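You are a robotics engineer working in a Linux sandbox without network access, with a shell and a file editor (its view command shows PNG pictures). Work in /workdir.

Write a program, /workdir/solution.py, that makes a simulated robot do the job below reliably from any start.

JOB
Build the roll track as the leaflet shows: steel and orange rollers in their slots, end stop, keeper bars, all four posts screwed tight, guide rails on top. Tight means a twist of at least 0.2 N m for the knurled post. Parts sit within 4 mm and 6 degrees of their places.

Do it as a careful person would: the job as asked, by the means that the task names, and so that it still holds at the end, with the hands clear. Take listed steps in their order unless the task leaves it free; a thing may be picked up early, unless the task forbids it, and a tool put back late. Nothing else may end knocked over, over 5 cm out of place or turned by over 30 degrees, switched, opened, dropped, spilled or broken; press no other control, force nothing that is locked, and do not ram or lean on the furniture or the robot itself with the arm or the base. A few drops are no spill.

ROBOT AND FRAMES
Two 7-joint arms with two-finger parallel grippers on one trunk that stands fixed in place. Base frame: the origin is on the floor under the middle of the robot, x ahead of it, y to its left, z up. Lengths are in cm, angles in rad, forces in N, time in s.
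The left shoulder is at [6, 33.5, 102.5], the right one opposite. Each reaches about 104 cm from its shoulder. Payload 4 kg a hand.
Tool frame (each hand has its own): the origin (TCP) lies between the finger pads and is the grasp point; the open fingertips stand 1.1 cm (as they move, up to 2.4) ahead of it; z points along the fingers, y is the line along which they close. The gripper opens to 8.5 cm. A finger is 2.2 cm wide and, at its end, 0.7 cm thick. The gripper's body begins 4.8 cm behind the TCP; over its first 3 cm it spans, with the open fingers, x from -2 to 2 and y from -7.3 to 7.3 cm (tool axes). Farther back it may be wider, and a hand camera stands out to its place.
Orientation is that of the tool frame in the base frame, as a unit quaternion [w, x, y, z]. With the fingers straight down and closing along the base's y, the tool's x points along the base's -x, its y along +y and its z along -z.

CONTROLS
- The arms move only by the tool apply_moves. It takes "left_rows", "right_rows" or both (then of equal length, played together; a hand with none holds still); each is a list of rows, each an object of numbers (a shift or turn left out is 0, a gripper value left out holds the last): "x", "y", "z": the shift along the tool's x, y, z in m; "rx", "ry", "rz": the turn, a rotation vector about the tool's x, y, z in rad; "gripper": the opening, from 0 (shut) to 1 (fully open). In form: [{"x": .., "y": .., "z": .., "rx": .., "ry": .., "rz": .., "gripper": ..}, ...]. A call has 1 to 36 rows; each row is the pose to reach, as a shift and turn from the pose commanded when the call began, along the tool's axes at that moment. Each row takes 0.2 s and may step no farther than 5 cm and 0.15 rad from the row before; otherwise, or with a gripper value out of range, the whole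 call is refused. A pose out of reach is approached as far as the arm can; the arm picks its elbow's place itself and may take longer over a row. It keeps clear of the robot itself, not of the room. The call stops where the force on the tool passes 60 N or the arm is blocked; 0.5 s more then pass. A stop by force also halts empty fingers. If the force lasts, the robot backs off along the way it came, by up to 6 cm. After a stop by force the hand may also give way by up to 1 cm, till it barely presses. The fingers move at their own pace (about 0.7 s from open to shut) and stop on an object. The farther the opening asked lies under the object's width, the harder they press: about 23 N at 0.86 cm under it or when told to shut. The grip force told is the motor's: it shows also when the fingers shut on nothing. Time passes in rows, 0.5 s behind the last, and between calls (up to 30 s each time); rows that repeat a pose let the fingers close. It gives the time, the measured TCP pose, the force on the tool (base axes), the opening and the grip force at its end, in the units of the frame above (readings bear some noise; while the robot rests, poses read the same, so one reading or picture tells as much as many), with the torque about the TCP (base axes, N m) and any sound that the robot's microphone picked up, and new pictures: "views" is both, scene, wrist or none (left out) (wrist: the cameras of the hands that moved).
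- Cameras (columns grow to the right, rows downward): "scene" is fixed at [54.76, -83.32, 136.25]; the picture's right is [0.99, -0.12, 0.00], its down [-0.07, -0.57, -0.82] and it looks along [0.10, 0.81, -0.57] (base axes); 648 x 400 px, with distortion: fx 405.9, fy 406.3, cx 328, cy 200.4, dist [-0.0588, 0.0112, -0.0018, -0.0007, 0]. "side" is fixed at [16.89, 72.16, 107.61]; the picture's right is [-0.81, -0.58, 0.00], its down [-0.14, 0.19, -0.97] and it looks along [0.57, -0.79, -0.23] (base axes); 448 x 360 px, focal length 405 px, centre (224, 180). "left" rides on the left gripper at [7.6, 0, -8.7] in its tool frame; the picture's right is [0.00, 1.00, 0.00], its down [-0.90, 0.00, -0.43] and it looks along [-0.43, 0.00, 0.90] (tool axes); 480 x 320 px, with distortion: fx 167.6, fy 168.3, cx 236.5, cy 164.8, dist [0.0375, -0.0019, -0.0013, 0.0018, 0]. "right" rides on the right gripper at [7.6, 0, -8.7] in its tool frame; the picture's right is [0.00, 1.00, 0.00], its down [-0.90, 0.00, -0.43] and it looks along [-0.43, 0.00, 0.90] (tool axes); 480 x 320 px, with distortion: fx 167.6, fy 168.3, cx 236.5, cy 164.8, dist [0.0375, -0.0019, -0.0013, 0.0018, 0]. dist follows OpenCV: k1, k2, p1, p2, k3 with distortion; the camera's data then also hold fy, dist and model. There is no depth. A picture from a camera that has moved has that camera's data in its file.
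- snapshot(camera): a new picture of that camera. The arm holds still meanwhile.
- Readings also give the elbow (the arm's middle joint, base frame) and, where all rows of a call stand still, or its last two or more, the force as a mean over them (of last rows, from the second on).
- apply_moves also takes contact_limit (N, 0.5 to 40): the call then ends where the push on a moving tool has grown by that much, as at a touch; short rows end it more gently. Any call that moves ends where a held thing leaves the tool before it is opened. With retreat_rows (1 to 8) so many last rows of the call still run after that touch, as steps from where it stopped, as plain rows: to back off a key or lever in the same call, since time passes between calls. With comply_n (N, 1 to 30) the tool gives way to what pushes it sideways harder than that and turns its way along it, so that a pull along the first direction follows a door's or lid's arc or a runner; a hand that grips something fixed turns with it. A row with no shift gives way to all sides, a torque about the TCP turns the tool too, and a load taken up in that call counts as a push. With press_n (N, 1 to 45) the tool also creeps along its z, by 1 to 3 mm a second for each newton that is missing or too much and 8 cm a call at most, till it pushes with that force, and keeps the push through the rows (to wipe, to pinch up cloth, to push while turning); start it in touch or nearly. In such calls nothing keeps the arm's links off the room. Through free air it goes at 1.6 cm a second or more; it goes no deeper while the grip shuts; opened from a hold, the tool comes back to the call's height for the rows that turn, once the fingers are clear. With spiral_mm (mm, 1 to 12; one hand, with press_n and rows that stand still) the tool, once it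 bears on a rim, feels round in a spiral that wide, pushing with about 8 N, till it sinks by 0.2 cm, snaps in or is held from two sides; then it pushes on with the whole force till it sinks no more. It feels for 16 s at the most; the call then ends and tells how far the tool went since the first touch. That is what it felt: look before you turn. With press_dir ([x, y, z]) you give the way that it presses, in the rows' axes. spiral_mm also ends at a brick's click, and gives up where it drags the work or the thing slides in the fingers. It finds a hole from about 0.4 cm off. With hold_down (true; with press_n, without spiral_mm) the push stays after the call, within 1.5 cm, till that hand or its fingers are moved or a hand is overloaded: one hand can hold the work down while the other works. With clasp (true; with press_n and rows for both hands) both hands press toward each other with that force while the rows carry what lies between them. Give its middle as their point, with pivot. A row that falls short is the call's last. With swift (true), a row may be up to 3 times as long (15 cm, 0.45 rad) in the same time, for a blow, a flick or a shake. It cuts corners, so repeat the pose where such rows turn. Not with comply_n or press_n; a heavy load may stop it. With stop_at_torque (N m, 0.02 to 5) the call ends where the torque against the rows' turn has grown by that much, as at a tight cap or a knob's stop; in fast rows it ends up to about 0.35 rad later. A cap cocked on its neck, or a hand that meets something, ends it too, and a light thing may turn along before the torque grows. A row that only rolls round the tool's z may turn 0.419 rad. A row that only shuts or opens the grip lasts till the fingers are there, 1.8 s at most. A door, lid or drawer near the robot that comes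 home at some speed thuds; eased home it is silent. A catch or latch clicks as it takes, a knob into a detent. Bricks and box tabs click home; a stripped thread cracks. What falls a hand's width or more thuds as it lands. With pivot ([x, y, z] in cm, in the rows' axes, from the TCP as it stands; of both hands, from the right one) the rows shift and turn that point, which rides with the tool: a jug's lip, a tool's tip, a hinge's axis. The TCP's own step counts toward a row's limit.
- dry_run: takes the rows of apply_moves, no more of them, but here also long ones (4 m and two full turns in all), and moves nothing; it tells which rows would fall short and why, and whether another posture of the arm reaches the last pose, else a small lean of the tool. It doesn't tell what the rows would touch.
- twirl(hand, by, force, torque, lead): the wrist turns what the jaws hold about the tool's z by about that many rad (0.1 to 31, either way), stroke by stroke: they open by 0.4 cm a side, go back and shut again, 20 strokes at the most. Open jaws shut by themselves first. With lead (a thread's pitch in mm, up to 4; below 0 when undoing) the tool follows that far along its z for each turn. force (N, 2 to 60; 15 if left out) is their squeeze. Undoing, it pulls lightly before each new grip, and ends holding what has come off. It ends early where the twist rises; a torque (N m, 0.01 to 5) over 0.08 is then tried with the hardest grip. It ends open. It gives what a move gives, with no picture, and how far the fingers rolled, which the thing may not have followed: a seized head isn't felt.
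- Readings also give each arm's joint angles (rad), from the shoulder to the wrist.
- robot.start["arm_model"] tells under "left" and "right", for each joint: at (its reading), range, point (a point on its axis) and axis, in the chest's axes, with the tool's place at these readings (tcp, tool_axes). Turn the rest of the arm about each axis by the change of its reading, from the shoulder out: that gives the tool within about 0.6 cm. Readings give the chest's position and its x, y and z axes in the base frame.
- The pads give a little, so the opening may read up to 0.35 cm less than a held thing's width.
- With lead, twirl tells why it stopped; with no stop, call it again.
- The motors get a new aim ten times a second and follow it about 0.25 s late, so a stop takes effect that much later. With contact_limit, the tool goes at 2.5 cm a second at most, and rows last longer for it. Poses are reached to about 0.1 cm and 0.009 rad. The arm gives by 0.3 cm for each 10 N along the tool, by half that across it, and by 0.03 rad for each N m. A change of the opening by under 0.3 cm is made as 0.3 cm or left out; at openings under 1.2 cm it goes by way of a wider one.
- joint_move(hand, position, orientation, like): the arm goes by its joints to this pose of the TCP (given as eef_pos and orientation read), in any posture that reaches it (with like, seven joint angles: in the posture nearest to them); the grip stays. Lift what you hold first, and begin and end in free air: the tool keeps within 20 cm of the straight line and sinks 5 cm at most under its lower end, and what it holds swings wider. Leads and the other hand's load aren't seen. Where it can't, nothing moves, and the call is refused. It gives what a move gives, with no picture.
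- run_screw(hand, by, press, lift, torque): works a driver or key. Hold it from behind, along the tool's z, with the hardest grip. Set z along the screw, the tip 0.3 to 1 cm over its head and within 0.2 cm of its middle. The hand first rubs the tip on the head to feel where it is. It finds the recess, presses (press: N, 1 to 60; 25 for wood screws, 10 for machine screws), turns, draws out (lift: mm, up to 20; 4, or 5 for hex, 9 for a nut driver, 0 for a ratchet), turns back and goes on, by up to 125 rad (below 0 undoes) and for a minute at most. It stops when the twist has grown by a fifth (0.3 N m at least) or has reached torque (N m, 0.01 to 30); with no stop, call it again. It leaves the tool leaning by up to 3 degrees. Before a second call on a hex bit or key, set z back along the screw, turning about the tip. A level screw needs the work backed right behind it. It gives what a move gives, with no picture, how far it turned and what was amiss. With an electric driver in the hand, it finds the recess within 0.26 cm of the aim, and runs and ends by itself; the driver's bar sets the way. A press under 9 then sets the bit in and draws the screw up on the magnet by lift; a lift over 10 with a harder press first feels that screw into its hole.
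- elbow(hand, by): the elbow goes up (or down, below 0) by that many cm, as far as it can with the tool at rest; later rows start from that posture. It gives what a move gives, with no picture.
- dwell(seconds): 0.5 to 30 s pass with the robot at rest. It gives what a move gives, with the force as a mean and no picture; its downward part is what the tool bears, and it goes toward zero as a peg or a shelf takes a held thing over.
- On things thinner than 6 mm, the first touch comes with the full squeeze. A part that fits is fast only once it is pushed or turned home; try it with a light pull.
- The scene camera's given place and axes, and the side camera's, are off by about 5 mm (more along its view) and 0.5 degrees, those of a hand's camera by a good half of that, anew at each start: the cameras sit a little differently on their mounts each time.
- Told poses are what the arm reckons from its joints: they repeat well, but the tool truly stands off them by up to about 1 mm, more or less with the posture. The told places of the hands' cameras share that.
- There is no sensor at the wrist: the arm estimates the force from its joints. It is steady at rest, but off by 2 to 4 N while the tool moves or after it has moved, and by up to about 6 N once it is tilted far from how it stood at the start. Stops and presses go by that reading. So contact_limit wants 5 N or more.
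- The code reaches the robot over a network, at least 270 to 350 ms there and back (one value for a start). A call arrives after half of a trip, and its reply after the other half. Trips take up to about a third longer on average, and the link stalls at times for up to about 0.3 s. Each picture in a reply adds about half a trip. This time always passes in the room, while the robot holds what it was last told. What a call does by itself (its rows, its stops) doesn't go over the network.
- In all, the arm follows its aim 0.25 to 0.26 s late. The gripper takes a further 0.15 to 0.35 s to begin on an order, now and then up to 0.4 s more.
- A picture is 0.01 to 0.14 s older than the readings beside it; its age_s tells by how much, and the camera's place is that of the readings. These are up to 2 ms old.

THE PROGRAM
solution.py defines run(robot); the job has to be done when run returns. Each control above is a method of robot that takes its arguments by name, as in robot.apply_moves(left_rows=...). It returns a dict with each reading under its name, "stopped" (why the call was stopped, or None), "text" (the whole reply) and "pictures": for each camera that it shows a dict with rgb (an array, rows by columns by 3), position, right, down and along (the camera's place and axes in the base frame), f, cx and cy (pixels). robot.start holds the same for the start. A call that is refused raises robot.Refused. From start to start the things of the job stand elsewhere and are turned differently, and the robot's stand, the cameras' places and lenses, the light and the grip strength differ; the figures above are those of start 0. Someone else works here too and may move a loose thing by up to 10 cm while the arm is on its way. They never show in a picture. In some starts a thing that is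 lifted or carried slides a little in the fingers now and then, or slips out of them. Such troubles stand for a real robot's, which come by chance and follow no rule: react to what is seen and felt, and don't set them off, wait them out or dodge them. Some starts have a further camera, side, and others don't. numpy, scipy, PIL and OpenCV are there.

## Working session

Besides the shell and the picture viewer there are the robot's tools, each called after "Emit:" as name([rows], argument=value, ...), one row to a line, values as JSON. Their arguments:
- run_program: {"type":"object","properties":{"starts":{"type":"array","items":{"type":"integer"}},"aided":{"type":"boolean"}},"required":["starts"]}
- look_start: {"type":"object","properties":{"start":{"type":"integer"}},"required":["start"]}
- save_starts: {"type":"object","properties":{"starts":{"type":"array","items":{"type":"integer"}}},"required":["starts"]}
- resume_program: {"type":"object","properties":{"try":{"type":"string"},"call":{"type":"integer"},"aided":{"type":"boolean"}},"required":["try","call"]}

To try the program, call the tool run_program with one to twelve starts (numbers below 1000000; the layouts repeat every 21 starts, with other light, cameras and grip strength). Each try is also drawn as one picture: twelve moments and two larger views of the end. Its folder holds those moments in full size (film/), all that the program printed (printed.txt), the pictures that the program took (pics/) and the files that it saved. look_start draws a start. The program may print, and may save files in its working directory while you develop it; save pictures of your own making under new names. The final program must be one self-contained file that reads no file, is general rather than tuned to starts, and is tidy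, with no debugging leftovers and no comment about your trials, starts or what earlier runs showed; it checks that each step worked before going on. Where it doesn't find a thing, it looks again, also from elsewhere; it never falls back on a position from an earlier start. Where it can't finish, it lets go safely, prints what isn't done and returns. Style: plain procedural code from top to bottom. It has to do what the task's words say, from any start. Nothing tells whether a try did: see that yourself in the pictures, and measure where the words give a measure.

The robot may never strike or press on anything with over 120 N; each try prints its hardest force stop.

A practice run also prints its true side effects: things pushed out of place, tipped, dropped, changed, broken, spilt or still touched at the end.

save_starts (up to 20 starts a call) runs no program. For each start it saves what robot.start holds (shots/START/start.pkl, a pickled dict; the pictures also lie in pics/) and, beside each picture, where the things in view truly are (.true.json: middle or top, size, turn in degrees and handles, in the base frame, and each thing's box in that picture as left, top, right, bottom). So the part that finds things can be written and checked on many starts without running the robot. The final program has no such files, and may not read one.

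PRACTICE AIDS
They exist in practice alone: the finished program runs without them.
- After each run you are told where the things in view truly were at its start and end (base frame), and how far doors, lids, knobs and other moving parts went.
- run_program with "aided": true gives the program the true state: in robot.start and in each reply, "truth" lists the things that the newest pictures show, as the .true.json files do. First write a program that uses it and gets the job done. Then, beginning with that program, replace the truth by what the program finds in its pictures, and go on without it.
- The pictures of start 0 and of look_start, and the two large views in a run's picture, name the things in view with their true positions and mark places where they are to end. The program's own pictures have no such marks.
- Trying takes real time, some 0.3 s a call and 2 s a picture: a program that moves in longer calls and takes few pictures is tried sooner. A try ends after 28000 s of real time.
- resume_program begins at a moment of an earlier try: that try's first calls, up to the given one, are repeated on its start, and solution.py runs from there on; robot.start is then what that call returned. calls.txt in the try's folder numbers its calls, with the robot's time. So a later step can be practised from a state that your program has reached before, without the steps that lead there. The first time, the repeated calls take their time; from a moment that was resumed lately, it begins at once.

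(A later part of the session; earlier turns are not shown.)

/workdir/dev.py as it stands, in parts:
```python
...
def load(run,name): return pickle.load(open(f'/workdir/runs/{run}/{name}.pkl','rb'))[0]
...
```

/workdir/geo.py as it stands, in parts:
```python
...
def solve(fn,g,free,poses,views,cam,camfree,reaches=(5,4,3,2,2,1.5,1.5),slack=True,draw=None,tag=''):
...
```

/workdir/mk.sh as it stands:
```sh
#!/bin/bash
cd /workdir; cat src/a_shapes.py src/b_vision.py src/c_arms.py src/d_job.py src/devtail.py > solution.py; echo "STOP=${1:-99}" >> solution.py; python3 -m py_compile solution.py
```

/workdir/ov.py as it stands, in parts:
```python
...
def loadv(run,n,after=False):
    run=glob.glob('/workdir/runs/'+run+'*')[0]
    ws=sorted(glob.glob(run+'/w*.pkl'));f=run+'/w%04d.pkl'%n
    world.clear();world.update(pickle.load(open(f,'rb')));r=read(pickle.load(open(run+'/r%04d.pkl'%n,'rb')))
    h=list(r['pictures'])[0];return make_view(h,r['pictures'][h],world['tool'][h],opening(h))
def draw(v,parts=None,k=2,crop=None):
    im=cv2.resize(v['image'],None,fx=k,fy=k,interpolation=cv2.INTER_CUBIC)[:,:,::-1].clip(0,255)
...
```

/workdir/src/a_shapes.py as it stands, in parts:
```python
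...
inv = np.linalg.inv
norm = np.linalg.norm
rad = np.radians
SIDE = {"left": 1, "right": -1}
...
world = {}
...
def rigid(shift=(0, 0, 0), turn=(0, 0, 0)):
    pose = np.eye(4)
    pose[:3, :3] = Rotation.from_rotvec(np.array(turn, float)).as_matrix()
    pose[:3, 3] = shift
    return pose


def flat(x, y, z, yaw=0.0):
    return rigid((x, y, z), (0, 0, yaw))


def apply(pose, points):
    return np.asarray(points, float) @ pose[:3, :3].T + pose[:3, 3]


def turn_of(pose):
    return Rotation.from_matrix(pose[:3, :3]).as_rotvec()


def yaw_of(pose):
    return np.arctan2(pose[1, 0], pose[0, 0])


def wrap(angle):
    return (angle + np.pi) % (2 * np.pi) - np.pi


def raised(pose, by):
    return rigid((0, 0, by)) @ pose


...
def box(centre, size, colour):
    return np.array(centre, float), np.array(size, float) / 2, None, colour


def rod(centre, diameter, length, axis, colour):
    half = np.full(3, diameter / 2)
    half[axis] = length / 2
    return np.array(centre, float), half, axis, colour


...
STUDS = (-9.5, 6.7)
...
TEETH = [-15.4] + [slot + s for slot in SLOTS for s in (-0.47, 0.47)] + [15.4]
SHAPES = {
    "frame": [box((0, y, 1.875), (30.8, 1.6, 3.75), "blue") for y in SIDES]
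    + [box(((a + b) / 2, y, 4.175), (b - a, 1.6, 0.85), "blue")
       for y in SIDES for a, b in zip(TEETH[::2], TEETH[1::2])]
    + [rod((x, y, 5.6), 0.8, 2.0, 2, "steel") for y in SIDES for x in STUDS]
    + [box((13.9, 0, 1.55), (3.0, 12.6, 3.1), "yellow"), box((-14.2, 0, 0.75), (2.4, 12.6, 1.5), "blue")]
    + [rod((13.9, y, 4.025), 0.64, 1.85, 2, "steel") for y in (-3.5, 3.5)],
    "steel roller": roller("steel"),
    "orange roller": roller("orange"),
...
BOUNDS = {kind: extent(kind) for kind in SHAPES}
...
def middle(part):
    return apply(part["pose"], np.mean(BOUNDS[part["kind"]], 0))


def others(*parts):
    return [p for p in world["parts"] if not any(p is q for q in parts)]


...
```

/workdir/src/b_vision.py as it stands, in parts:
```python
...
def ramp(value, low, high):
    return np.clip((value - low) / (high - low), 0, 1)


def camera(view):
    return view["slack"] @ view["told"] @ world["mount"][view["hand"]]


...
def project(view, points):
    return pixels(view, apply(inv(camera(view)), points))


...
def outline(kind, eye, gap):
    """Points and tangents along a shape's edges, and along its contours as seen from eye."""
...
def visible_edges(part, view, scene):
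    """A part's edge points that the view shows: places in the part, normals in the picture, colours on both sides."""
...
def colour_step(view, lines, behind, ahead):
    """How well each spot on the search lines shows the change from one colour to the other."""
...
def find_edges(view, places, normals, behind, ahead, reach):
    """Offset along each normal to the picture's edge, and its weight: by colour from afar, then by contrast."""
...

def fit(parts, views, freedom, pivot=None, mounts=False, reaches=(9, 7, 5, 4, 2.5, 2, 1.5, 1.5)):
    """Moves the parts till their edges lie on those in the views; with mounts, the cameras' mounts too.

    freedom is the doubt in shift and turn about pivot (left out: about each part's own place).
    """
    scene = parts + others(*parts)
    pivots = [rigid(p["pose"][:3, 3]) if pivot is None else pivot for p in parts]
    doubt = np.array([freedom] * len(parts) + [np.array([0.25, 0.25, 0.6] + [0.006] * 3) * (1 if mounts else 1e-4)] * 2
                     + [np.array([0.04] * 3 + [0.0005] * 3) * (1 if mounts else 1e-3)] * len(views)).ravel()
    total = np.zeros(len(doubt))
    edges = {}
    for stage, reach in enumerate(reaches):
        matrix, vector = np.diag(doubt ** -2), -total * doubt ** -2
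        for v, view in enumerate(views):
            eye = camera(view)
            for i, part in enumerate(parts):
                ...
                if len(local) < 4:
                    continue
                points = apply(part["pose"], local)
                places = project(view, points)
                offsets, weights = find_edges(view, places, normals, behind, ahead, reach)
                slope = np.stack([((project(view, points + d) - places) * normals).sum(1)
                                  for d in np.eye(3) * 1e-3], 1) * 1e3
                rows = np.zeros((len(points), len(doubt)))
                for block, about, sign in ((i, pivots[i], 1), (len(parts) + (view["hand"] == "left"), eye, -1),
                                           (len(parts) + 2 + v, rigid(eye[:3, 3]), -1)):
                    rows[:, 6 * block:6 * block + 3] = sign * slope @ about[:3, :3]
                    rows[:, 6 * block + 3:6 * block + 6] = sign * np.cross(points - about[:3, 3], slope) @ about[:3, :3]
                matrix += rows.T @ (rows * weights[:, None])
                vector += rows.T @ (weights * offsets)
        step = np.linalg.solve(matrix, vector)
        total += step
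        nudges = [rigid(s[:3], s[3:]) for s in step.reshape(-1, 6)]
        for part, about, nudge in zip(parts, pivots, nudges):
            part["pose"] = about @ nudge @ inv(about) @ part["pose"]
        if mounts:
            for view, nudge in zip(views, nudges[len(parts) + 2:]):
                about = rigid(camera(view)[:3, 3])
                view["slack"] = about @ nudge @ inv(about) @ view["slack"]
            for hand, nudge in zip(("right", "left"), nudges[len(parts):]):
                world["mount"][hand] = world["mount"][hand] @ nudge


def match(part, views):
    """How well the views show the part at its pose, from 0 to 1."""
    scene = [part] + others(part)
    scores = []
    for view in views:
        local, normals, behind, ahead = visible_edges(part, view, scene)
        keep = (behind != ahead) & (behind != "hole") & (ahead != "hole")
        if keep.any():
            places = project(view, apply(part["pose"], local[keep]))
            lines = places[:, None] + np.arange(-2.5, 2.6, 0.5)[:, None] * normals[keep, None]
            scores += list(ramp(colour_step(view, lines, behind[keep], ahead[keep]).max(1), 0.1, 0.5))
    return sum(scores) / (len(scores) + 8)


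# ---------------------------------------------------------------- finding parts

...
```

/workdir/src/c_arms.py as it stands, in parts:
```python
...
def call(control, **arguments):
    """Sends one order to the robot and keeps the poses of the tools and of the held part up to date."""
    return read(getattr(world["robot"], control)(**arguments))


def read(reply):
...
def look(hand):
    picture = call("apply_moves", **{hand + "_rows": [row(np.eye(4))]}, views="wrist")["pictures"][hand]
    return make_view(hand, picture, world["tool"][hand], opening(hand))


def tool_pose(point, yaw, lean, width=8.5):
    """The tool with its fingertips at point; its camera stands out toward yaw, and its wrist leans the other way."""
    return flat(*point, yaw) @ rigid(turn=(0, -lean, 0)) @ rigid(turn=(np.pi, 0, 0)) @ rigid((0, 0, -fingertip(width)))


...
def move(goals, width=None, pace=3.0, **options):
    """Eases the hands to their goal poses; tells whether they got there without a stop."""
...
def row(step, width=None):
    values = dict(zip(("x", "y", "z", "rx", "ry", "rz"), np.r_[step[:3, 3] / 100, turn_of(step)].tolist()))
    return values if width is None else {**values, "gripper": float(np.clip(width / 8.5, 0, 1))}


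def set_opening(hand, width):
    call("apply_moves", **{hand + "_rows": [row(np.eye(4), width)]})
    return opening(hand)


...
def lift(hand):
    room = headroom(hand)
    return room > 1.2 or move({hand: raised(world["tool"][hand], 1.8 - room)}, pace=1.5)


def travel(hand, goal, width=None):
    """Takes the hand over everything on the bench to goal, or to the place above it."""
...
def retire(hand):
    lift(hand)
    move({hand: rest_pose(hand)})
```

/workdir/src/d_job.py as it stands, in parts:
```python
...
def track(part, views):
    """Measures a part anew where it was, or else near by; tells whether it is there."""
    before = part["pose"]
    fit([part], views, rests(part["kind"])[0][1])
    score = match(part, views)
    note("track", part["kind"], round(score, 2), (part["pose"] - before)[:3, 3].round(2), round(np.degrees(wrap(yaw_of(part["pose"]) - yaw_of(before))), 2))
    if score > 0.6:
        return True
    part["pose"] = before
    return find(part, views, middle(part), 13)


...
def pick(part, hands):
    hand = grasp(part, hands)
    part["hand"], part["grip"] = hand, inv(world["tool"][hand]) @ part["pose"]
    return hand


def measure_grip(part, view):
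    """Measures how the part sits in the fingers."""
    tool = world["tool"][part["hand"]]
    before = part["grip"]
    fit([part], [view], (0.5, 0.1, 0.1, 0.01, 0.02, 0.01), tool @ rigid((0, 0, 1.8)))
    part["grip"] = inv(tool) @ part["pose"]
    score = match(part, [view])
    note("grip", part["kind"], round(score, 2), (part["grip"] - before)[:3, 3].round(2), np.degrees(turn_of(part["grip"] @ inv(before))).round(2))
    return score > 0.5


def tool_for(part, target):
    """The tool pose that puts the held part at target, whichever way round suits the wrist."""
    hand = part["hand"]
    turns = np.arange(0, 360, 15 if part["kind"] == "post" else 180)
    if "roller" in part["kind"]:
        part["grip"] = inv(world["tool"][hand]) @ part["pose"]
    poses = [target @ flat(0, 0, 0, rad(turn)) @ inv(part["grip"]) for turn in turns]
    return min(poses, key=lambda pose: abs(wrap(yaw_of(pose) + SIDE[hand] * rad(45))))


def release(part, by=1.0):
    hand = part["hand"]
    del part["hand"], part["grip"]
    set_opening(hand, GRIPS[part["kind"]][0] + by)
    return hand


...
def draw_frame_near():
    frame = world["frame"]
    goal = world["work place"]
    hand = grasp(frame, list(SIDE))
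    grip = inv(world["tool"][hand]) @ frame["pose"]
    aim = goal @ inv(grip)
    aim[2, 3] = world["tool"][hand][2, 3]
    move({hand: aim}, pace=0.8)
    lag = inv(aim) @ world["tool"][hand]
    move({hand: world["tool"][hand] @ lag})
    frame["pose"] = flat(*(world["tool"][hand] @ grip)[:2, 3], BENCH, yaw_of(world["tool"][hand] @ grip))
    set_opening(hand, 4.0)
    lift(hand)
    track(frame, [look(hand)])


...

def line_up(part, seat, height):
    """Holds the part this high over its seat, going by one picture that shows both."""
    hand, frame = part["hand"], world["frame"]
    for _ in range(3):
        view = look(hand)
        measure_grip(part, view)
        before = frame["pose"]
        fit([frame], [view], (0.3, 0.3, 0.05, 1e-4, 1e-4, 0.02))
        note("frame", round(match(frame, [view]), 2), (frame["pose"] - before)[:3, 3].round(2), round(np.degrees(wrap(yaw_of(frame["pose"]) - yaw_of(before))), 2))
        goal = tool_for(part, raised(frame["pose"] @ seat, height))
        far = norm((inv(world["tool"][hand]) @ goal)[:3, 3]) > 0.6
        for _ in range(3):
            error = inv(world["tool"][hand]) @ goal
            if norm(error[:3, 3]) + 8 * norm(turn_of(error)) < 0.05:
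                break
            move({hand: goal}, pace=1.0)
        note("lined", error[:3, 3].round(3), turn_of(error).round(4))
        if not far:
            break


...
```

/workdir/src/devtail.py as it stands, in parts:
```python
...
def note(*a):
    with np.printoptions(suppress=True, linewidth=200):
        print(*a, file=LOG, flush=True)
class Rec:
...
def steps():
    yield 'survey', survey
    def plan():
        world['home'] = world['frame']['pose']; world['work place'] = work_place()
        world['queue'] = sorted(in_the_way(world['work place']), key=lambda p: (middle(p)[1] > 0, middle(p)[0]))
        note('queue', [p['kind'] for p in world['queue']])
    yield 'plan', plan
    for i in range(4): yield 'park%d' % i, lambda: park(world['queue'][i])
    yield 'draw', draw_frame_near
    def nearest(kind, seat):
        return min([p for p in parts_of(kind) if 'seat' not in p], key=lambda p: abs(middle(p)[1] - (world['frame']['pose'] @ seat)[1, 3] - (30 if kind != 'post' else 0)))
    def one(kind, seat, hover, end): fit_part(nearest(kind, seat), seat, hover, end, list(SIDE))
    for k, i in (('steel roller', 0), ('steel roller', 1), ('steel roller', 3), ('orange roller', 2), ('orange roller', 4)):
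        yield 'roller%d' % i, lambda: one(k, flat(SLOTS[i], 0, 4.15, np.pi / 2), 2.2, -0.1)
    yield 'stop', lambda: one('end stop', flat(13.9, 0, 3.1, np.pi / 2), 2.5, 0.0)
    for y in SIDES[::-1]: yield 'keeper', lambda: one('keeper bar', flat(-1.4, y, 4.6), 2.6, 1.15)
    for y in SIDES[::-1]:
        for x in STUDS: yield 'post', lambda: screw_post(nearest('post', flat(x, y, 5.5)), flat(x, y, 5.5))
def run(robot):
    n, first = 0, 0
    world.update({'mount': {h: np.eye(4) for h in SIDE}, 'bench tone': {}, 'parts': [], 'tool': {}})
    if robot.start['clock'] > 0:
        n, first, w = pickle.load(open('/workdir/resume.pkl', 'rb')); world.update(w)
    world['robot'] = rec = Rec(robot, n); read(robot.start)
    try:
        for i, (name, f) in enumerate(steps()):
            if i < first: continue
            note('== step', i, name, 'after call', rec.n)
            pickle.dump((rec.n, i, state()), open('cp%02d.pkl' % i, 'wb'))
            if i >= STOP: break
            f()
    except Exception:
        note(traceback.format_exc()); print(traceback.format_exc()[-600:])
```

View /workdir/pics/a.png

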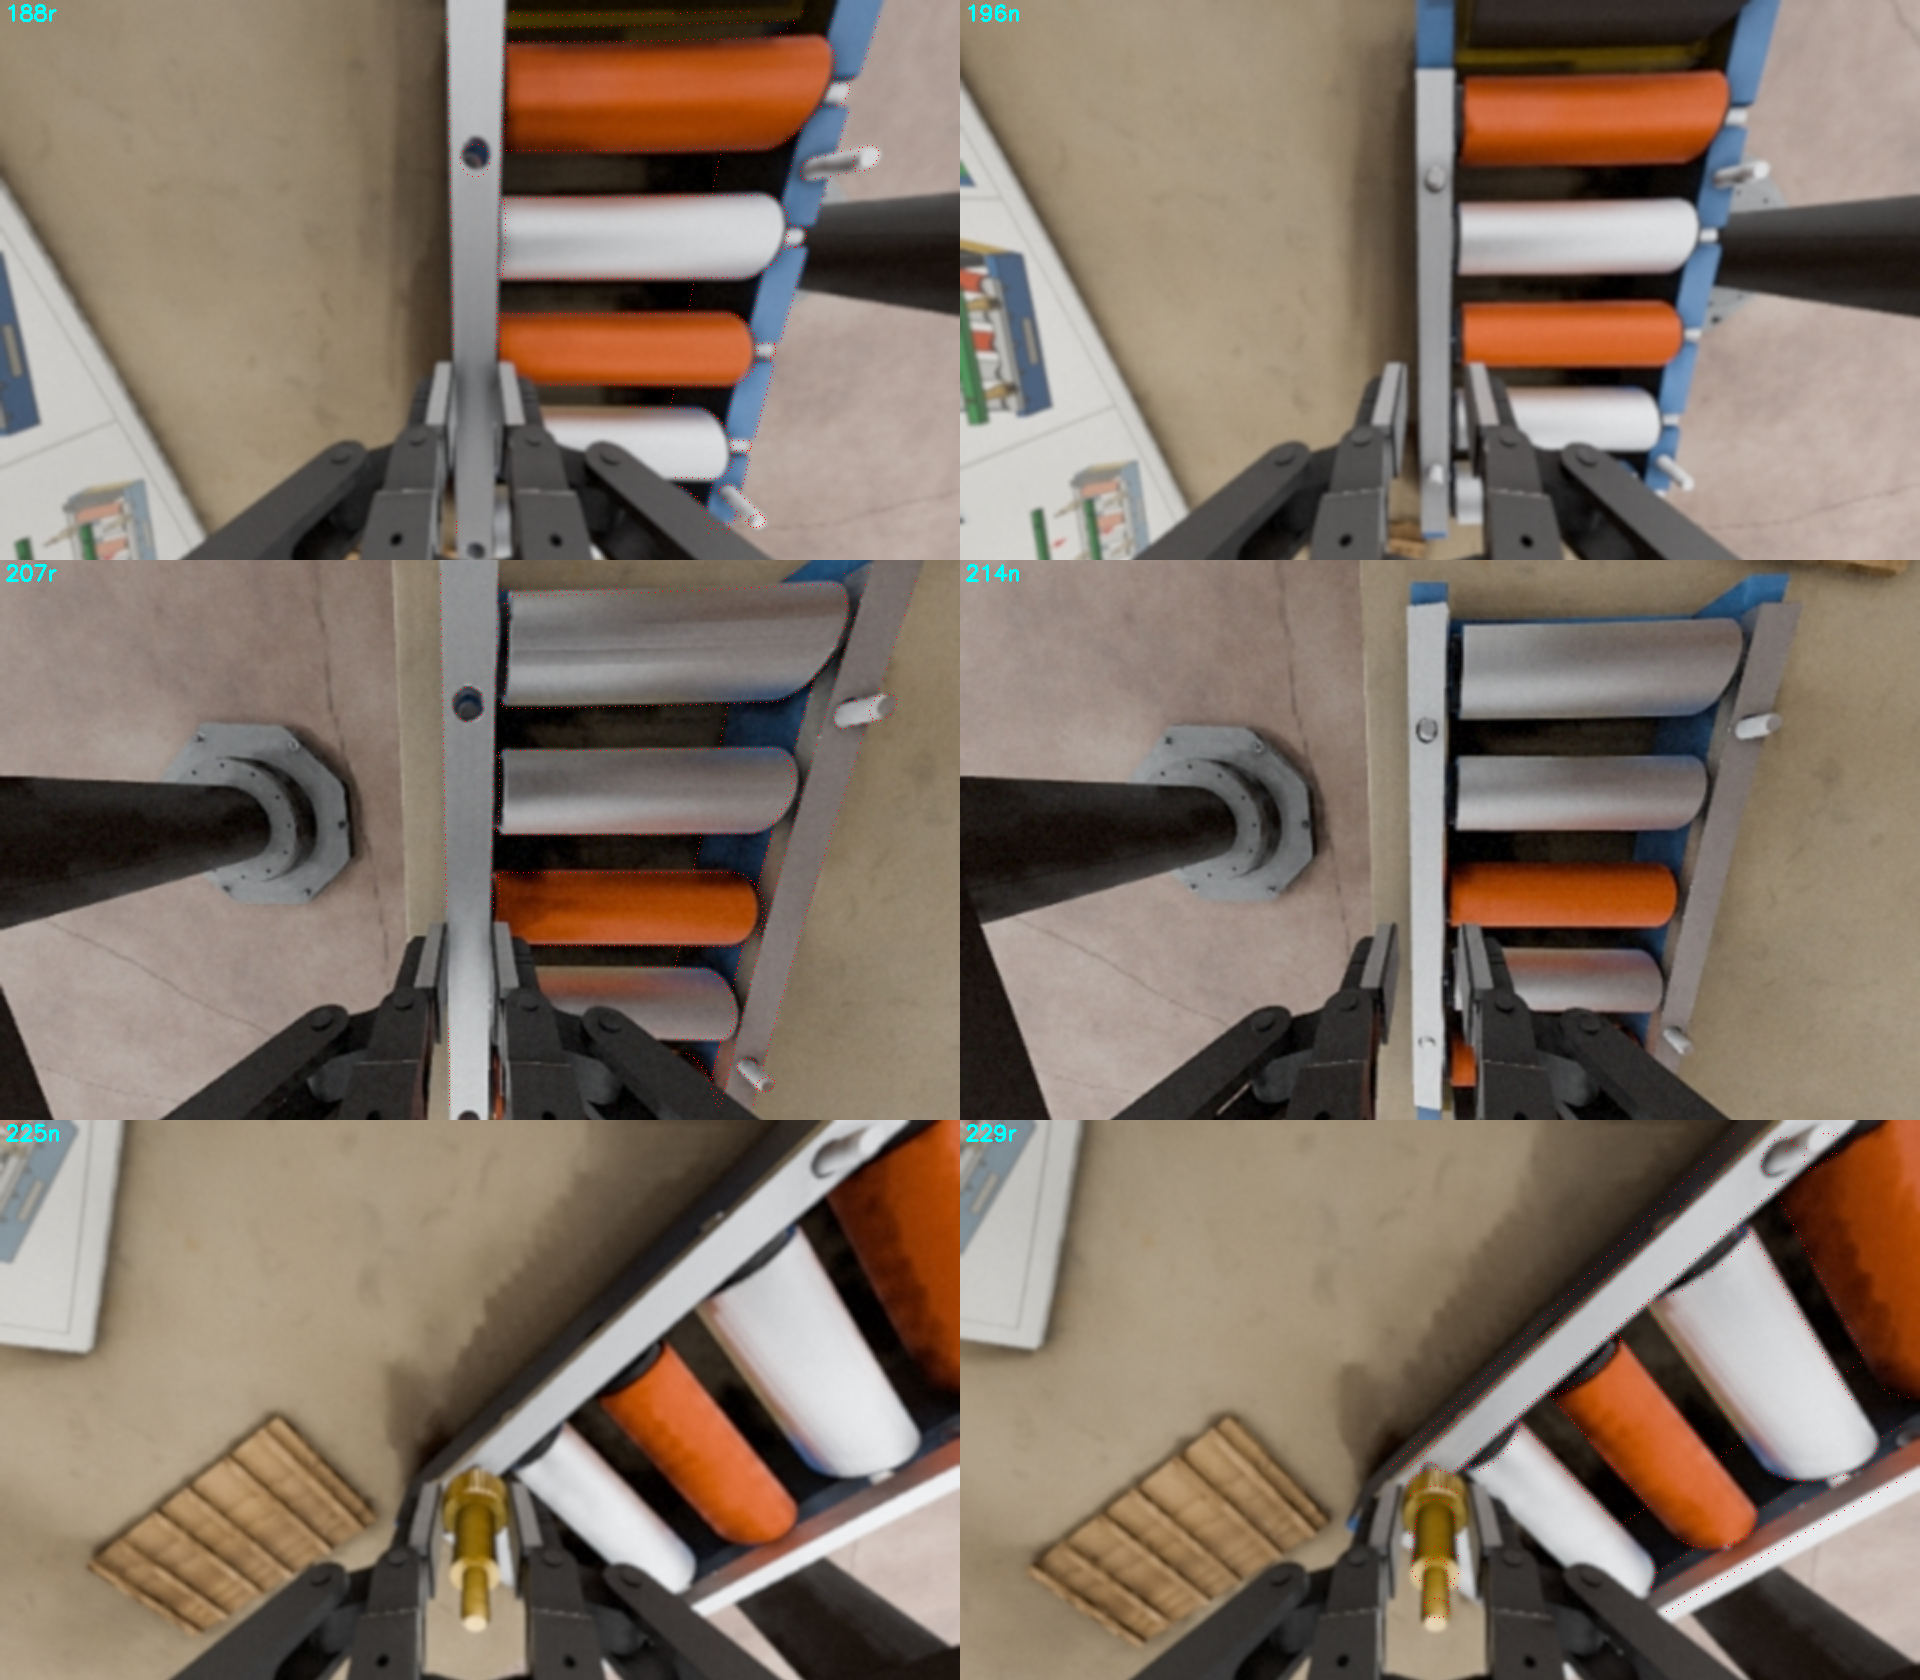

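```bash
cd /workdir; grep -h "joints allow" -r runs/010_start0/printed.txt | head -2; python3 - <<'EOF'
import pickle
r=pickle.load(open('runs/010_start0/r0229.pkl','rb'));print(r['text'][:1500])
EOF
cat > shp.py <<'EOF'
from ov import *
import ov
from scipy.optimize import least_squares
ov.note=lambda *a:None
def mk(g):
    T=[-g['L']]+[s0+s*g['sw']/2 for s0 in [g['s0']+5.4*i for i in range(5)] for s in(-1,1)]+[g['L']]
    S=(-g['v'],g['v'])
    return [box((0,y,g['hb']/2),(2*g['L'],g['w'],g['hb']),'blue') for y in S]+[box(((a+b)/2,y,(g['hb']+g['h'])/2),(b-a,g['w'],g['h']-g['hb']),'blue') for y in S for a,b in zip(T[::2],T[1::2])]+[rod((x,y,(g['h']+g['sh'])/2),g['sd'],g['sh']-g['h'],2,'steel') for y in S for x in(g['st0'],g['st1'])]+[box((g['yu'],0,g['yh']/2),(g['yw'],2*g['v']-g['w'],g['yh']),'yellow'),box((g['bu'],0,g['bh']/2),(g['bw'],2*g['v']-g['w'],g['bh']),'blue')]+[rod((g['pu'],y,(g['yh']+g['ph'])/2),g['pd'],g['ph']-g['yh'],2,'steel') for y in(-g['pv'],g['pv'])]
def study(kind,mk,g,free,items,sz=.05):
    # every view has its own part pose; shape shared
    data=[]
    for run,n in items:
        v=loadv(run,n);W=dict(world);ps=[p for p in W['parts'] if p['kind']==kind]
        p=min(ps,key=lambda p:norm(middle(p)-W['tool'][v['hand']][:3,3]));data.append((v,W,p))
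    g=dict(g);keys=free+['fs'];g['fs']=0.
    for it in range(4):
        SHAPES[kind]=mk(g);obs=[]
        for v,W,p in data:
            world.clear();world.update(W);v.setdefault('f0',v['focal'].copy());v['focal']=v['f0']*(1+g['fs'])
            if it==0: p['pose0']=p['pose'];fit([p],[v],(.5,.5,sz,1e-4,1e-4,.05))
            eye=apply(inv(p['pose']),camera(v)[:3,3]);gap=np.clip(norm(camera(v)[:3,3]-p['pose'][:3,3])/70,.2,.6)
            l,n,a,b=visible_edges(p,v,world['parts']);pl=project(v,apply(p['pose'],l));o,w=find_edges(v,pl,n,a,b,2)
            base=outline(kind,eye,gap)[0];d=[]
            from scipy.spatial import cKDTree
            idx=cKDTree(base).query(l)[1];X=apply(p['pose'],l)
            for k in free:
                for e in(1e-4,-1e-4):
                    SHAPES[kind]=mk({**g,k:g[k]+e});q=outline(kind,eye,gap)[0]
                    if len(q)==len(base):break
                d.append(((project(v,apply(p['pose'],q[idx]))-pl)*n).sum(1)/e)
            SHAPES[kind]=mk(g);d.append(((pl-v['centre'])*n).sum(1))
            c=p['pose'][:3,3];J=[((project(v,apply(rigid(c)@rigid(e[:3],e[3:])@rigid(-c),X))-pl)*n).sum(1)/1e-4 for e in np.eye(6)[[0,1,2,5]]*1e-4]
            obs.append((np.array(d).T,np.array(J).T,o,w))
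        N=len(keys)+4*len(obs);H=np.zeros((N,N));b=np.zeros(N)
        for i,(d,J,o,w) in enumerate(obs):
            R=np.zeros((len(o),N));R[:,:len(keys)]=d;j=len(keys)+4*i;R[:,j:j+4]=J;H+=R.T@(R*w[:,None]);b+=R.T@(w*o)
            p=data[i][2];H[j+2,j+2]+=sz**-2;b[j+2]-=(p['pose'][2,3]-p['pose0'][2,3])*sz**-2
        H+=np.eye(N)*4;H[len(free),len(free)]+=0 if kind=='frame' else 1e12
        x=np.linalg.solve(H,b)
        for k,s in zip(keys,x): g[k]+=s
        for i,(v,W,p) in enumerate(data):
            s=x[len(keys)+4*i:][:4];c=p['pose'][:3,3];p['pose']=rigid(c)@rigid(s[:3],(0,0,s[3]))@rigid(-c)@p['pose']
    print(kind,{k:round(float(g[k]),3) for k in keys},'z',[round(float(p['pose'][2,3]-p['pose0'][2,3]),2) for _,_,p in data])
g=dict(L=15.4,s0=-12.2,sw=.94,v=7.1,w=1.6,hb=3.7,h=4.6,st0=-9.5,st1=6.7,sh=6.6,sd=.8,yu=13.9,yh=3.1,yw=3.0,bu=-14.2,bh=1.5,bw=2.4,pv=3.5,pu=13.9,ph=4.95,pd=.64)
for items in([('009_start0',n) for n in(3,6,9,46,58,64,72,80,82,89)],[('009_start0',n) for n in(4,7,10,15,27)]+[('010_start0',n) for n in(168,170)],[('009_start8',n) for n in(3,6,9,71,79,96)]):
    study('frame',mk,g,[k for k in g if k not in('L','v')],items)
SHAPES['frame']=mk(g)
def mb(col): return lambda g:[box((0,0,g['h']/2),(g['l'],g['w'],g['h']),col)]+[rod((x,0,z),g['hd'],.004,2,'hole') for x in(-g['hu'],g['hu']) for z in(0,g['h'])]
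study('keeper bar',mb('steel'),dict(h=.9,l=25.2,w=1.6,hd=.93,hu=8.1),['h','l','w','hd','hu'],[('009_start0',n) for n in(3,4,6,7,9,10,15,27,40,52)]+[('010_start0',n) for n in(180,199)],.02)
study('guide rail',mb('green'),dict(h=1.2,l=25.2,w=1.6,hd=.93,hu=8.1),['h','l','w','hd','hu'],[('009_start0',n) for n in(3,4,6,7,9,10,15,40,33,58)],.02)
study('post',lambda g:[rod((0,0,g['h0']/2),g['d0'],g['h0'],2,'brass'),rod((0,0,(g['h0']+g['h1'])/2),g['d1'],g['h1']-g['h0'],2,'brass'),rod((0,0,(g['h2']+g['h1'])/2),g['d2'],g['h2']-g['h1'],2,'brass')],dict(d0=2.6,h0=1.5,d1=1.46,h1=4.4,d2=.66,h2=6.),['d0','h0','d1','h1','d2','h2'],[('009_start0',n) for n in(21,33,46,58,74,82)]+[('010_start0',n) for n in(162,180,199,217)],.02)
EOF
python3 shp.py
```

```text
clock: 491.0
left_eef_pos: [68.8, 11.4, 84.37]
left_orientation: [0.013, 0.927, -0.374, 0.031]
left_ft_force: [0.7, -2.3, -0.2]
left_mean force: [0.53, -2.21, -0.06]
left_ft_torque: [0.37, 0.03, -0.01]
left_width: 2.55
left_grasp_force: 22.5
left_joint angles: [0.379, 0.981, 0.164, 0.939, -0.182, 1.175, 0.543]
left_elbow: [38.68, 20.5, 125.8]
right_eef_pos: [48.08, -42.11, 98.94]
right_orientation: [-0.033, 0.919, 0.385, 0.08]
right_ft_force: [-0.8, 1.2, 1.2]
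right_mean force: [-0.79, 1.2, 1.16]
right_ft_torque: [-0.27, -0.19, 0.0]
right_width: 2.33
right_grasp_force: 0.1
right_joint angles: [-0.265, 0.288, 0.08, 1.724, -0.204, 1.066, 1.229]
right_elbow: [17.41, -36.7, 142.8]
left joints allow a turn about the tool's z of: [2.793, -4.014]
chest position: [0.0, 0.01, 102.48]
chest axes: [[1.0, 0.0, 0.0], [0.0, 1.0, 0.0], [0.0, 0.0, 1.0]]Traceback (most recent call last):
  File "/workdir/shp.py", line 46, in <module>
    study('frame',mk,g,[k for k in g if k not in('L','v')],items)
    ~~~~~^^^^^^^^^^^^^^^^^^^^^^^^^^^^^^^^^^^^^^^^^^^^^^^^^^^^^^^^
  File "/workdir/shp.py", line 14, in study
    p=min(ps,key=lambda p:norm(middle(p)-W['tool'][v['hand']][:3,3]));data.append((v,W,p))
ValueError: min() iterable argument is empty
```

```bash
cd /workdir; python3 - <<'EOF'
s=open('ov.py').read()
s=s.replace("world.update(pickle.load(open(f,'rb')));","world.update(pickle.load(open(f,'rb')))\n    if not world['parts']: world.update(pickle.load(open(run+'/cp01.pkl','rb'))[2])\n    ")
open('ov.py','w').write(s)
EOF
python3 shp.py
```

```text
Traceback (most recent call last):
  File "/workdir/shp.py", line 46, in <module>
    study('frame',mk,g,[k for k in g if k not in('L','v')],items)
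    ~~~~~^^^^^^^^^^^^^^^^^^^^^^^^^^^^^^^^^^^^^^^^^^^^^^^^^^^^^^^^
  File "/workdir/shp.py", line 22, in study
    l,n,a,b=visible_edges(p,v,world['parts']);pl=project(v,apply(p['pose'],l));o,w=find_edges(v,pl,n,a,b,2)
                                                                                   ~~~~~~~~~~^^^^^^^^^^^^^^
  File "<string>", line 344, in find_edges
  File "<string>", line 344, in <genexpr>
  File "<string>", line 189, in sample
cv2.error: OpenCV(4.12.0) /io/opencv/modules/imgproc/src/imgwarp.cpp:1703: error: (-215:Assertion failed) !_map1.empty() in function 'remap'
```

```bash
cd /workdir; sed -i "s/;pl=project(v,apply(p\['pose'\],l));o,w=find_edges(v,pl,n,a,b,2)/\n            if len(l)<10: obs.append((np.zeros((0,len(keys))),np.zeros((0,4)),np.zeros(0),np.zeros(0)));continue\n            pl=project(v,apply(p['pose'],l));o,w=find_edges(v,pl,n,a,b,2)/" shp.py; python3 shp.py
```

```text
frame {'s0': -12.191, 'sw': 0.89, 'w': 1.586, 'hb': 3.418, 'h': 4.302, 'st0': -9.476, 'st1': 6.761, 'sh': 6.305, 'sd': 0.788, 'yu': 13.932, 'yh': 2.759, 'yw': 2.99, 'bu': -14.154, 'bh': 0.918, 'bw': 2.579, 'pv': 3.513, 'pu': 13.97, 'ph': 4.554, 'pd': 0.712, 'fs': 0.014} z [-0.01, -0.02, -0.06, 0.0, 0.0, 0.03, -0.0, 0.06, 0.06, 0.05]
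frame {'s0': -12.194, 'sw': 0.941, 'w': 1.568, 'hb': 3.463, 'h': 4.366, 'st0': -9.624, 'st1': 6.657, 'sh': 6.332, 'sd': 0.785, 'yu': 13.902, 'yh': 2.773, 'yw': 3.012, 'bu': -14.242, 'bh': 1.177, 'bw': 2.456, 'pv': 3.503, 'pu': 13.922, 'ph': 4.696, 'pd': 0.626, 'fs': 0.012} z [-0.05, 0.05, -0.1, 0.06, 0.03, 0.05, 0.06]
frame {'s0': -12.195, 'sw': 0.921, 'w': 1.585, 'hb': 3.426, 'h': 4.323, 'st0': -9.46, 'st1': 6.735, 'sh': 6.361, 'sd': 0.746, 'yu': 13.936, 'yh': 2.761, 'yw': 2.988, 'bu': -14.16, 'bh': 1.142, 'bw': 2.511, 'pv': 3.495, 'pu': 13.993, 'ph': 4.58, 'pd': 0.69, 'fs': 0.015} z [-0.06, 0.01, -0.04, 0.02, 0.02, 0.08]
keeper bar {'h': 0.12, 'l': 26.098, 'w': 1.702, 'hd': 0.837, 'hu': 8.376, 'fs': 0.0} z [-0.0, -0.0, -0.01, -0.0, -0.0, -0.0, -0.0, 0.01, 0.0, 0.01, 0.0, 0.01]
guide rail {'h': 0.024, 'l': 26.412, 'w': 1.721, 'hd': 0.895, 'hu': 8.52, 'fs': 0.0} z [-0.0, -0.0, -0.01, -0.01, 0.0, -0.0, 0.01, 0.01, 0.0, 0.0]
post {'d0': 2.568, 'h0': 1.475, 'd1': 1.438, 'h1': 4.306, 'd2': 0.64, 'h2': 5.963, 'fs': 0.0} z [0.0, 0.0, 0.0, -0.0, 0.0, 0.0, 0.0, -0.0, 0.0, -0.0]
```

```bash
cd /workdir; python3 - <<'EOF'
a=open('src/a_shapes.py').read()
i=a.index('    "frame": [box');j=a.index('    "steel roller": roller')
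a=a[:i]+'''    "frame": [box((0, y, 1.8), (30.8, 1.6, 3.6), "blue") for y in SIDES]
    + [box(((a + b) / 2, y, 4.05), (b - a, 1.6, 0.9), "blue")
       for y in SIDES for a, b in zip(TEETH[::2], TEETH[1::2])]
    + [rod((x, y, 5.55), 0.8, 2.1, 2, "steel") for y in SIDES for x in STUDS]
    + [box((13.9, 0, 1.5), (3.0, 12.6, 3.0), "yellow"), box((-14.2, 0, 0.7), (2.4, 12.6, 1.4), "blue")]
    + [rod((13.9, y, 3.925), 0.66, 1.85, 2, "steel") for y in (-3.5, 3.5)],
'''+a[j:]
open('src/a_shapes.py','w').write(a)
b=open('src/b_vision.py').read()
b=b.replace('''def fit(parts, views, freedom, pivot=None, mounts=False, reaches=(9, 7, 5, 4, 2.5, 2, 1.5, 1.5)):
    """Moves the parts till their edges lie on those in the views; with mounts, the cameras' mounts too.

    freedom is the doubt in shift and turn about pivot (left out: about each part's own place).
    """''','''def fit(parts, views, freedom, pivot=None, mounts=False, reaches=(9, 7, 5, 4, 2.5, 2, 1.5, 1.5)):
    """Moves the parts till their edges lie on those in the views; with mounts, the cameras' mounts too.

    freedom is the doubt in shift and turn. Each part turns about its own place, or all as one about pivot.
    """''')
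b=b.replace('''pivots = [rigid(p["pose"][:3, 3]) if pivot is None else pivot for p in parts]''','''pivots = [rigid(p["pose"][:3, 3]) if pivot is None else pivot for p in parts]
    blocks = [i if pivot is None else 0 for i in range(len(parts))]''')
b=b.replace("((i, pivots[i], 1),","((blocks[i], pivots[i], 1),")
b=b.replace('''        for part, about, nudge in zip(parts, pivots, nudges):
            part["pose"] = about @ nudge @ inv(about) @ part["pose"]''','''        for part, about, block in zip(parts, pivots, blocks):
            part["pose"] = about @ nudges[block] @ inv(about) @ part["pose"]''')
i=b.index('def match(');j=b.index('# ---------------------------------------------------------------- finding parts')
b=b[:i]+'''def match(parts, views):
    """How well the views show the parts at their poses, from 0 to 1."""
    scene = parts + others(*parts)
    scores = []
    for view in views:
        for part in parts:
            local, normals, behind, ahead = visible_edges(part, view, scene)
            keep = (behind != ahead) & (behind != "hole") & (ahead != "hole")
            if keep.any():
                places = project(view, apply(part["pose"], local[keep]))
                lines = places[:, None] + np.arange(-2.5, 2.6, 0.5)[:, None] * normals[keep, None]
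                scores += list(ramp(colour_step(view, lines, behind[keep], ahead[keep]).max(1), 0.1, 0.5))
    return sum(scores) / (len(scores) + 8)


'''+b[j:]
b=b.replace("match(part, views)","match([part], views)")
open('src/b_vision.py','w').write(b)

d=open('src/d_job.py').read()
d=d.replace("match(part, views)","match([part], views)")
d=d.replace('''    part["hand"], part["grip"] = hand, inv(world["tool"][hand]) @ part["pose"]
''','''    part["hand"], part["taken"] = hand, inv(world["tool"][hand]) @ part["pose"]
    part["grip"] = part["taken"]
''')
i=d.index('def measure_grip');j=d.index('def tool_for')
d=d[:i]+'''def measure_grip(part, view):
    """Measures how the part sits in the fingers."""
    tool = world["tool"][part["hand"]]
    before = part["taken"]
    part["pose"] = tool @ before
    fit([part], [view], (0.5, 0.1, 0.5, 0.01, 0.1, 0.01), tool @ rigid((0, 0, 1.8)))
    note("loose", part["kind"], round(match([part], [view]), 2), (inv(tool) @ part["pose"] - before)[:3, 3].round(2), np.degrees(turn_of(inv(tool) @ part["pose"] @ inv(before))).round(2))
    part["pose"] = tool @ before
    fit([part], [view], (0.5, 0.1, 0.03, 0.001, 0.001, 0.01), tool @ rigid((0, 0, 1.8)))
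    part["grip"] = inv(tool) @ part["pose"]
    score = match([part], [view])
    note("grip", part["kind"], round(score, 2), (part["grip"] - before)[:3, 3].round(2), np.degrees(turn_of(part["grip"] @ inv(before))).round(2))
    return score > 0.5


'''+d[j:]
d=d.replace('''    turns = np.arange(0, 360, 15 if part["kind"] == "post" else 180)
    if "roller" in part["kind"]:
        part["grip"] = inv(world["tool"][hand]) @ part["pose"]
''','''    turns = np.arange(0, 360, 15 if part["kind"] == "post" else 180)
    wanted = -SIDE[hand] * rad(90 if part["kind"] == "post" else 45)
''').replace("abs(wrap(yaw_of(pose) + SIDE[hand] * rad(45))))\n\n\ndef release","abs(wrap(yaw_of(pose) - wanted)))\n\n\ndef release")
d=d.replace('del part["hand"], part["grip"]','del part["hand"], part["grip"], part["taken"]')
d=d.replace('''    lag = inv(aim) @ world["tool"][hand]
    move({hand: world["tool"][hand] @ lag})
''','''    move({hand: world["tool"][hand]})
''')
d=d[:d.index('def line_up')]+'''def assembly():
    return [world["frame"]] + [part for part in world["parts"] if "seat" in part]


def measure_frame(views):
    frame = world["frame"]
    before = frame["pose"]
    fit(assembly(), views, (0.3, 0.3, 0.02, 1e-4, 1e-4, 0.02), rigid(frame["pose"][:3, 3]))
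    score = match(assembly(), views)
    note("frame", round(score, 2), (frame["pose"] - before)[:3, 3].round(2), round(np.degrees(wrap(yaw_of(frame["pose"]) - yaw_of(before))), 2))
    return score


def line_up(part, seat, height):
    """Holds the part this high over its seat, going by one picture that shows both."""
    hand, frame = part["hand"], world["frame"]
    for _ in range(3):
        view = look(hand)
        measure_grip(part, view)
        measure_frame([view])
        goal = tool_for(part, raised(frame["pose"] @ seat, height))
        far = norm((inv(world["tool"][hand]) @ goal)[:3, 3]) > 0.7
        for _ in range(2):
            error = inv(world["tool"][hand]) @ goal
            if norm(error[:3, 3]) + 8 * norm(turn_of(error)) > 0.09:
                move({hand: goal}, pace=1.0)
        note("lined", (inv(world["tool"][hand]) @ goal)[:3, 3].round(3), turn_of(inv(world["tool"][hand]) @ goal).round(4))
        if not far:
            break


def bring(part, seat, height, hands):
    hand = pick(part, hands)
    goal = tool_for(part, raised(world["frame"]["pose"] @ seat, height))
    travel(hand, goal)
    view = look(hand)
    measure_grip(part, view)
    measure_frame([view])
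    move({hand: tool_for(part, raised(world["frame"]["pose"] @ seat, height + 0.2))}, pace=1.0)
    line_up(part, seat, height)
    return hand


def height_over(part, seat):
    return part["pose"][2, 3] - (world["frame"]["pose"] @ seat)[2, 3]


def lower(part, seat, height):
    hand = part["hand"]
    move({hand: raised(world["tool"][hand], height - height_over(part, seat))}, pace=0.25, contact_limit=6)
    note("lowered", round(height_over(part, seat), 2), world["reply"][hand + "_ft_force"])
    return height_over(part, seat) < height + 0.4


def feel_in(hand):
    down = -world["tool"][hand][2, :3]
    call("apply_moves", **{hand + "_rows": [row(np.eye(4))] * 3}, press_n=8, spiral_mm=3, press_dir=down.tolist())


def tamp(part, hand):
    top = apply(part["pose"], (0, 0, BOUNDS[part["kind"]][1][2]))
    tool = world["tool"][hand]
    goal = tool_pose(top + (0, 0, 0.1), yaw_of(tool), rad(10), 0)
    move({hand: raised(goal, 2.4)}, pace=1.0)
    set_opening(hand, 0)
    move({hand: goal}, pace=0.25, contact_limit=12)
    note("tamped", round(world["tool"][hand][2, 3] - goal[2, 3], 2))


def fit_part(part, seat, hover, end, hands):
    hand = bring(part, seat, hover, hands)
    if not lower(part, seat, end):
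        feel_in(hand)
        note("spiral", round(height_over(part, seat), 2))
    seat = min([seat, seat @ flat(0, 0, 0, np.pi)], key=lambda s: norm(turn_of(inv(world["frame"]["pose"] @ s) @ part["pose"])))
    release(part, 0.7)
    part["seat"], part["pose"] = seat, world["frame"]["pose"] @ seat
    if part["kind"] == "keeper bar":
        tamp(part, hand)
    lift(hand)
    view = look(hand)
    measure_frame([view])
    track(part, [view])


def screw_post(part, seat):
    hand = bring(part, seat, 1.8, list(SIDE))
    feel_in(hand)
    note("spiral", round(height_over(part, seat), 2))
    for _ in range(3):
        reply = call("twirl", hand=hand, by=15, lead=1.0, torque=0.35)
        note("twirl", round(height_over(part, seat), 2), {k: v for k, v in reply.items() if not k.startswith(("left", "right", "chest", "text"))})
        if reply["fingers rolled"] < 14.8:
            break
    release(part, 1.4)
    part["seat"], part["pose"] = seat, world["frame"]["pose"] @ seat
    lift(hand)
    view = look(hand)
    measure_frame([view])
    track(part, [view])


def push_frame_back():
    """Pushes the track back to where the frame stood, with two spread fingers at its near side."""
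    frame, hand = world["frame"], "right"
    away = frame["pose"][:3, 1] * np.sign(frame["pose"][0, 1])
    yaw = np.arctan2(away[1], away[0])
    start = tool_pose(frame["pose"][:3, 3] - 10.5 * away + (0, 0, 2.0), yaw, rad(25), 7.0)
    travel(hand, start, 7.0)
    measure_frame([look(hand)])
    move({hand: start}, pace=0.5, contact_limit=8)
    way = (world["home"][:3, 3] - frame["pose"][:3, 3]) @ away - 2.5
    move({hand: rigid(away * (way + 1.6)) @ start}, pace=0.5, contact_limit=40)
    for part in assembly():
        part["pose"] = rigid(away * way) @ part["pose"]
    move({hand: rigid(-2 * away) @ world["tool"][hand]}, pace=1.0)
    lift(hand)
    measure_frame([look(hand)])
    retire(hand)


'''
open('src/d_job.py','w').write(d)
t=open('src/devtail.py').read()
t=t.replace("4.15, np.pi / 2), 2.2, -0.1","4.0, np.pi / 2), 2.2, 0.0").replace("13.9, 0, 3.1, np.pi / 2), 2.5","13.9, 0, 3.0, np.pi / 2), 2.5").replace("flat(-1.4, y, 4.6), 2.6, 1.15","flat(-1.4, y, 4.5), 2.7, 1.2").replace("5.5)","5.4)")
t=t.replace("def run(robot):","""    for y in SIDES[::-1]: yield 'rail', lambda: one('guide rail', flat(-1.4, y, 9.8), 2.3, 0.0)
    yield 'back', push_frame_back
def run(robot):""")
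open('src/devtail.py','w').write(t)
EOF
./mk.sh
```

```text
(no output)
```

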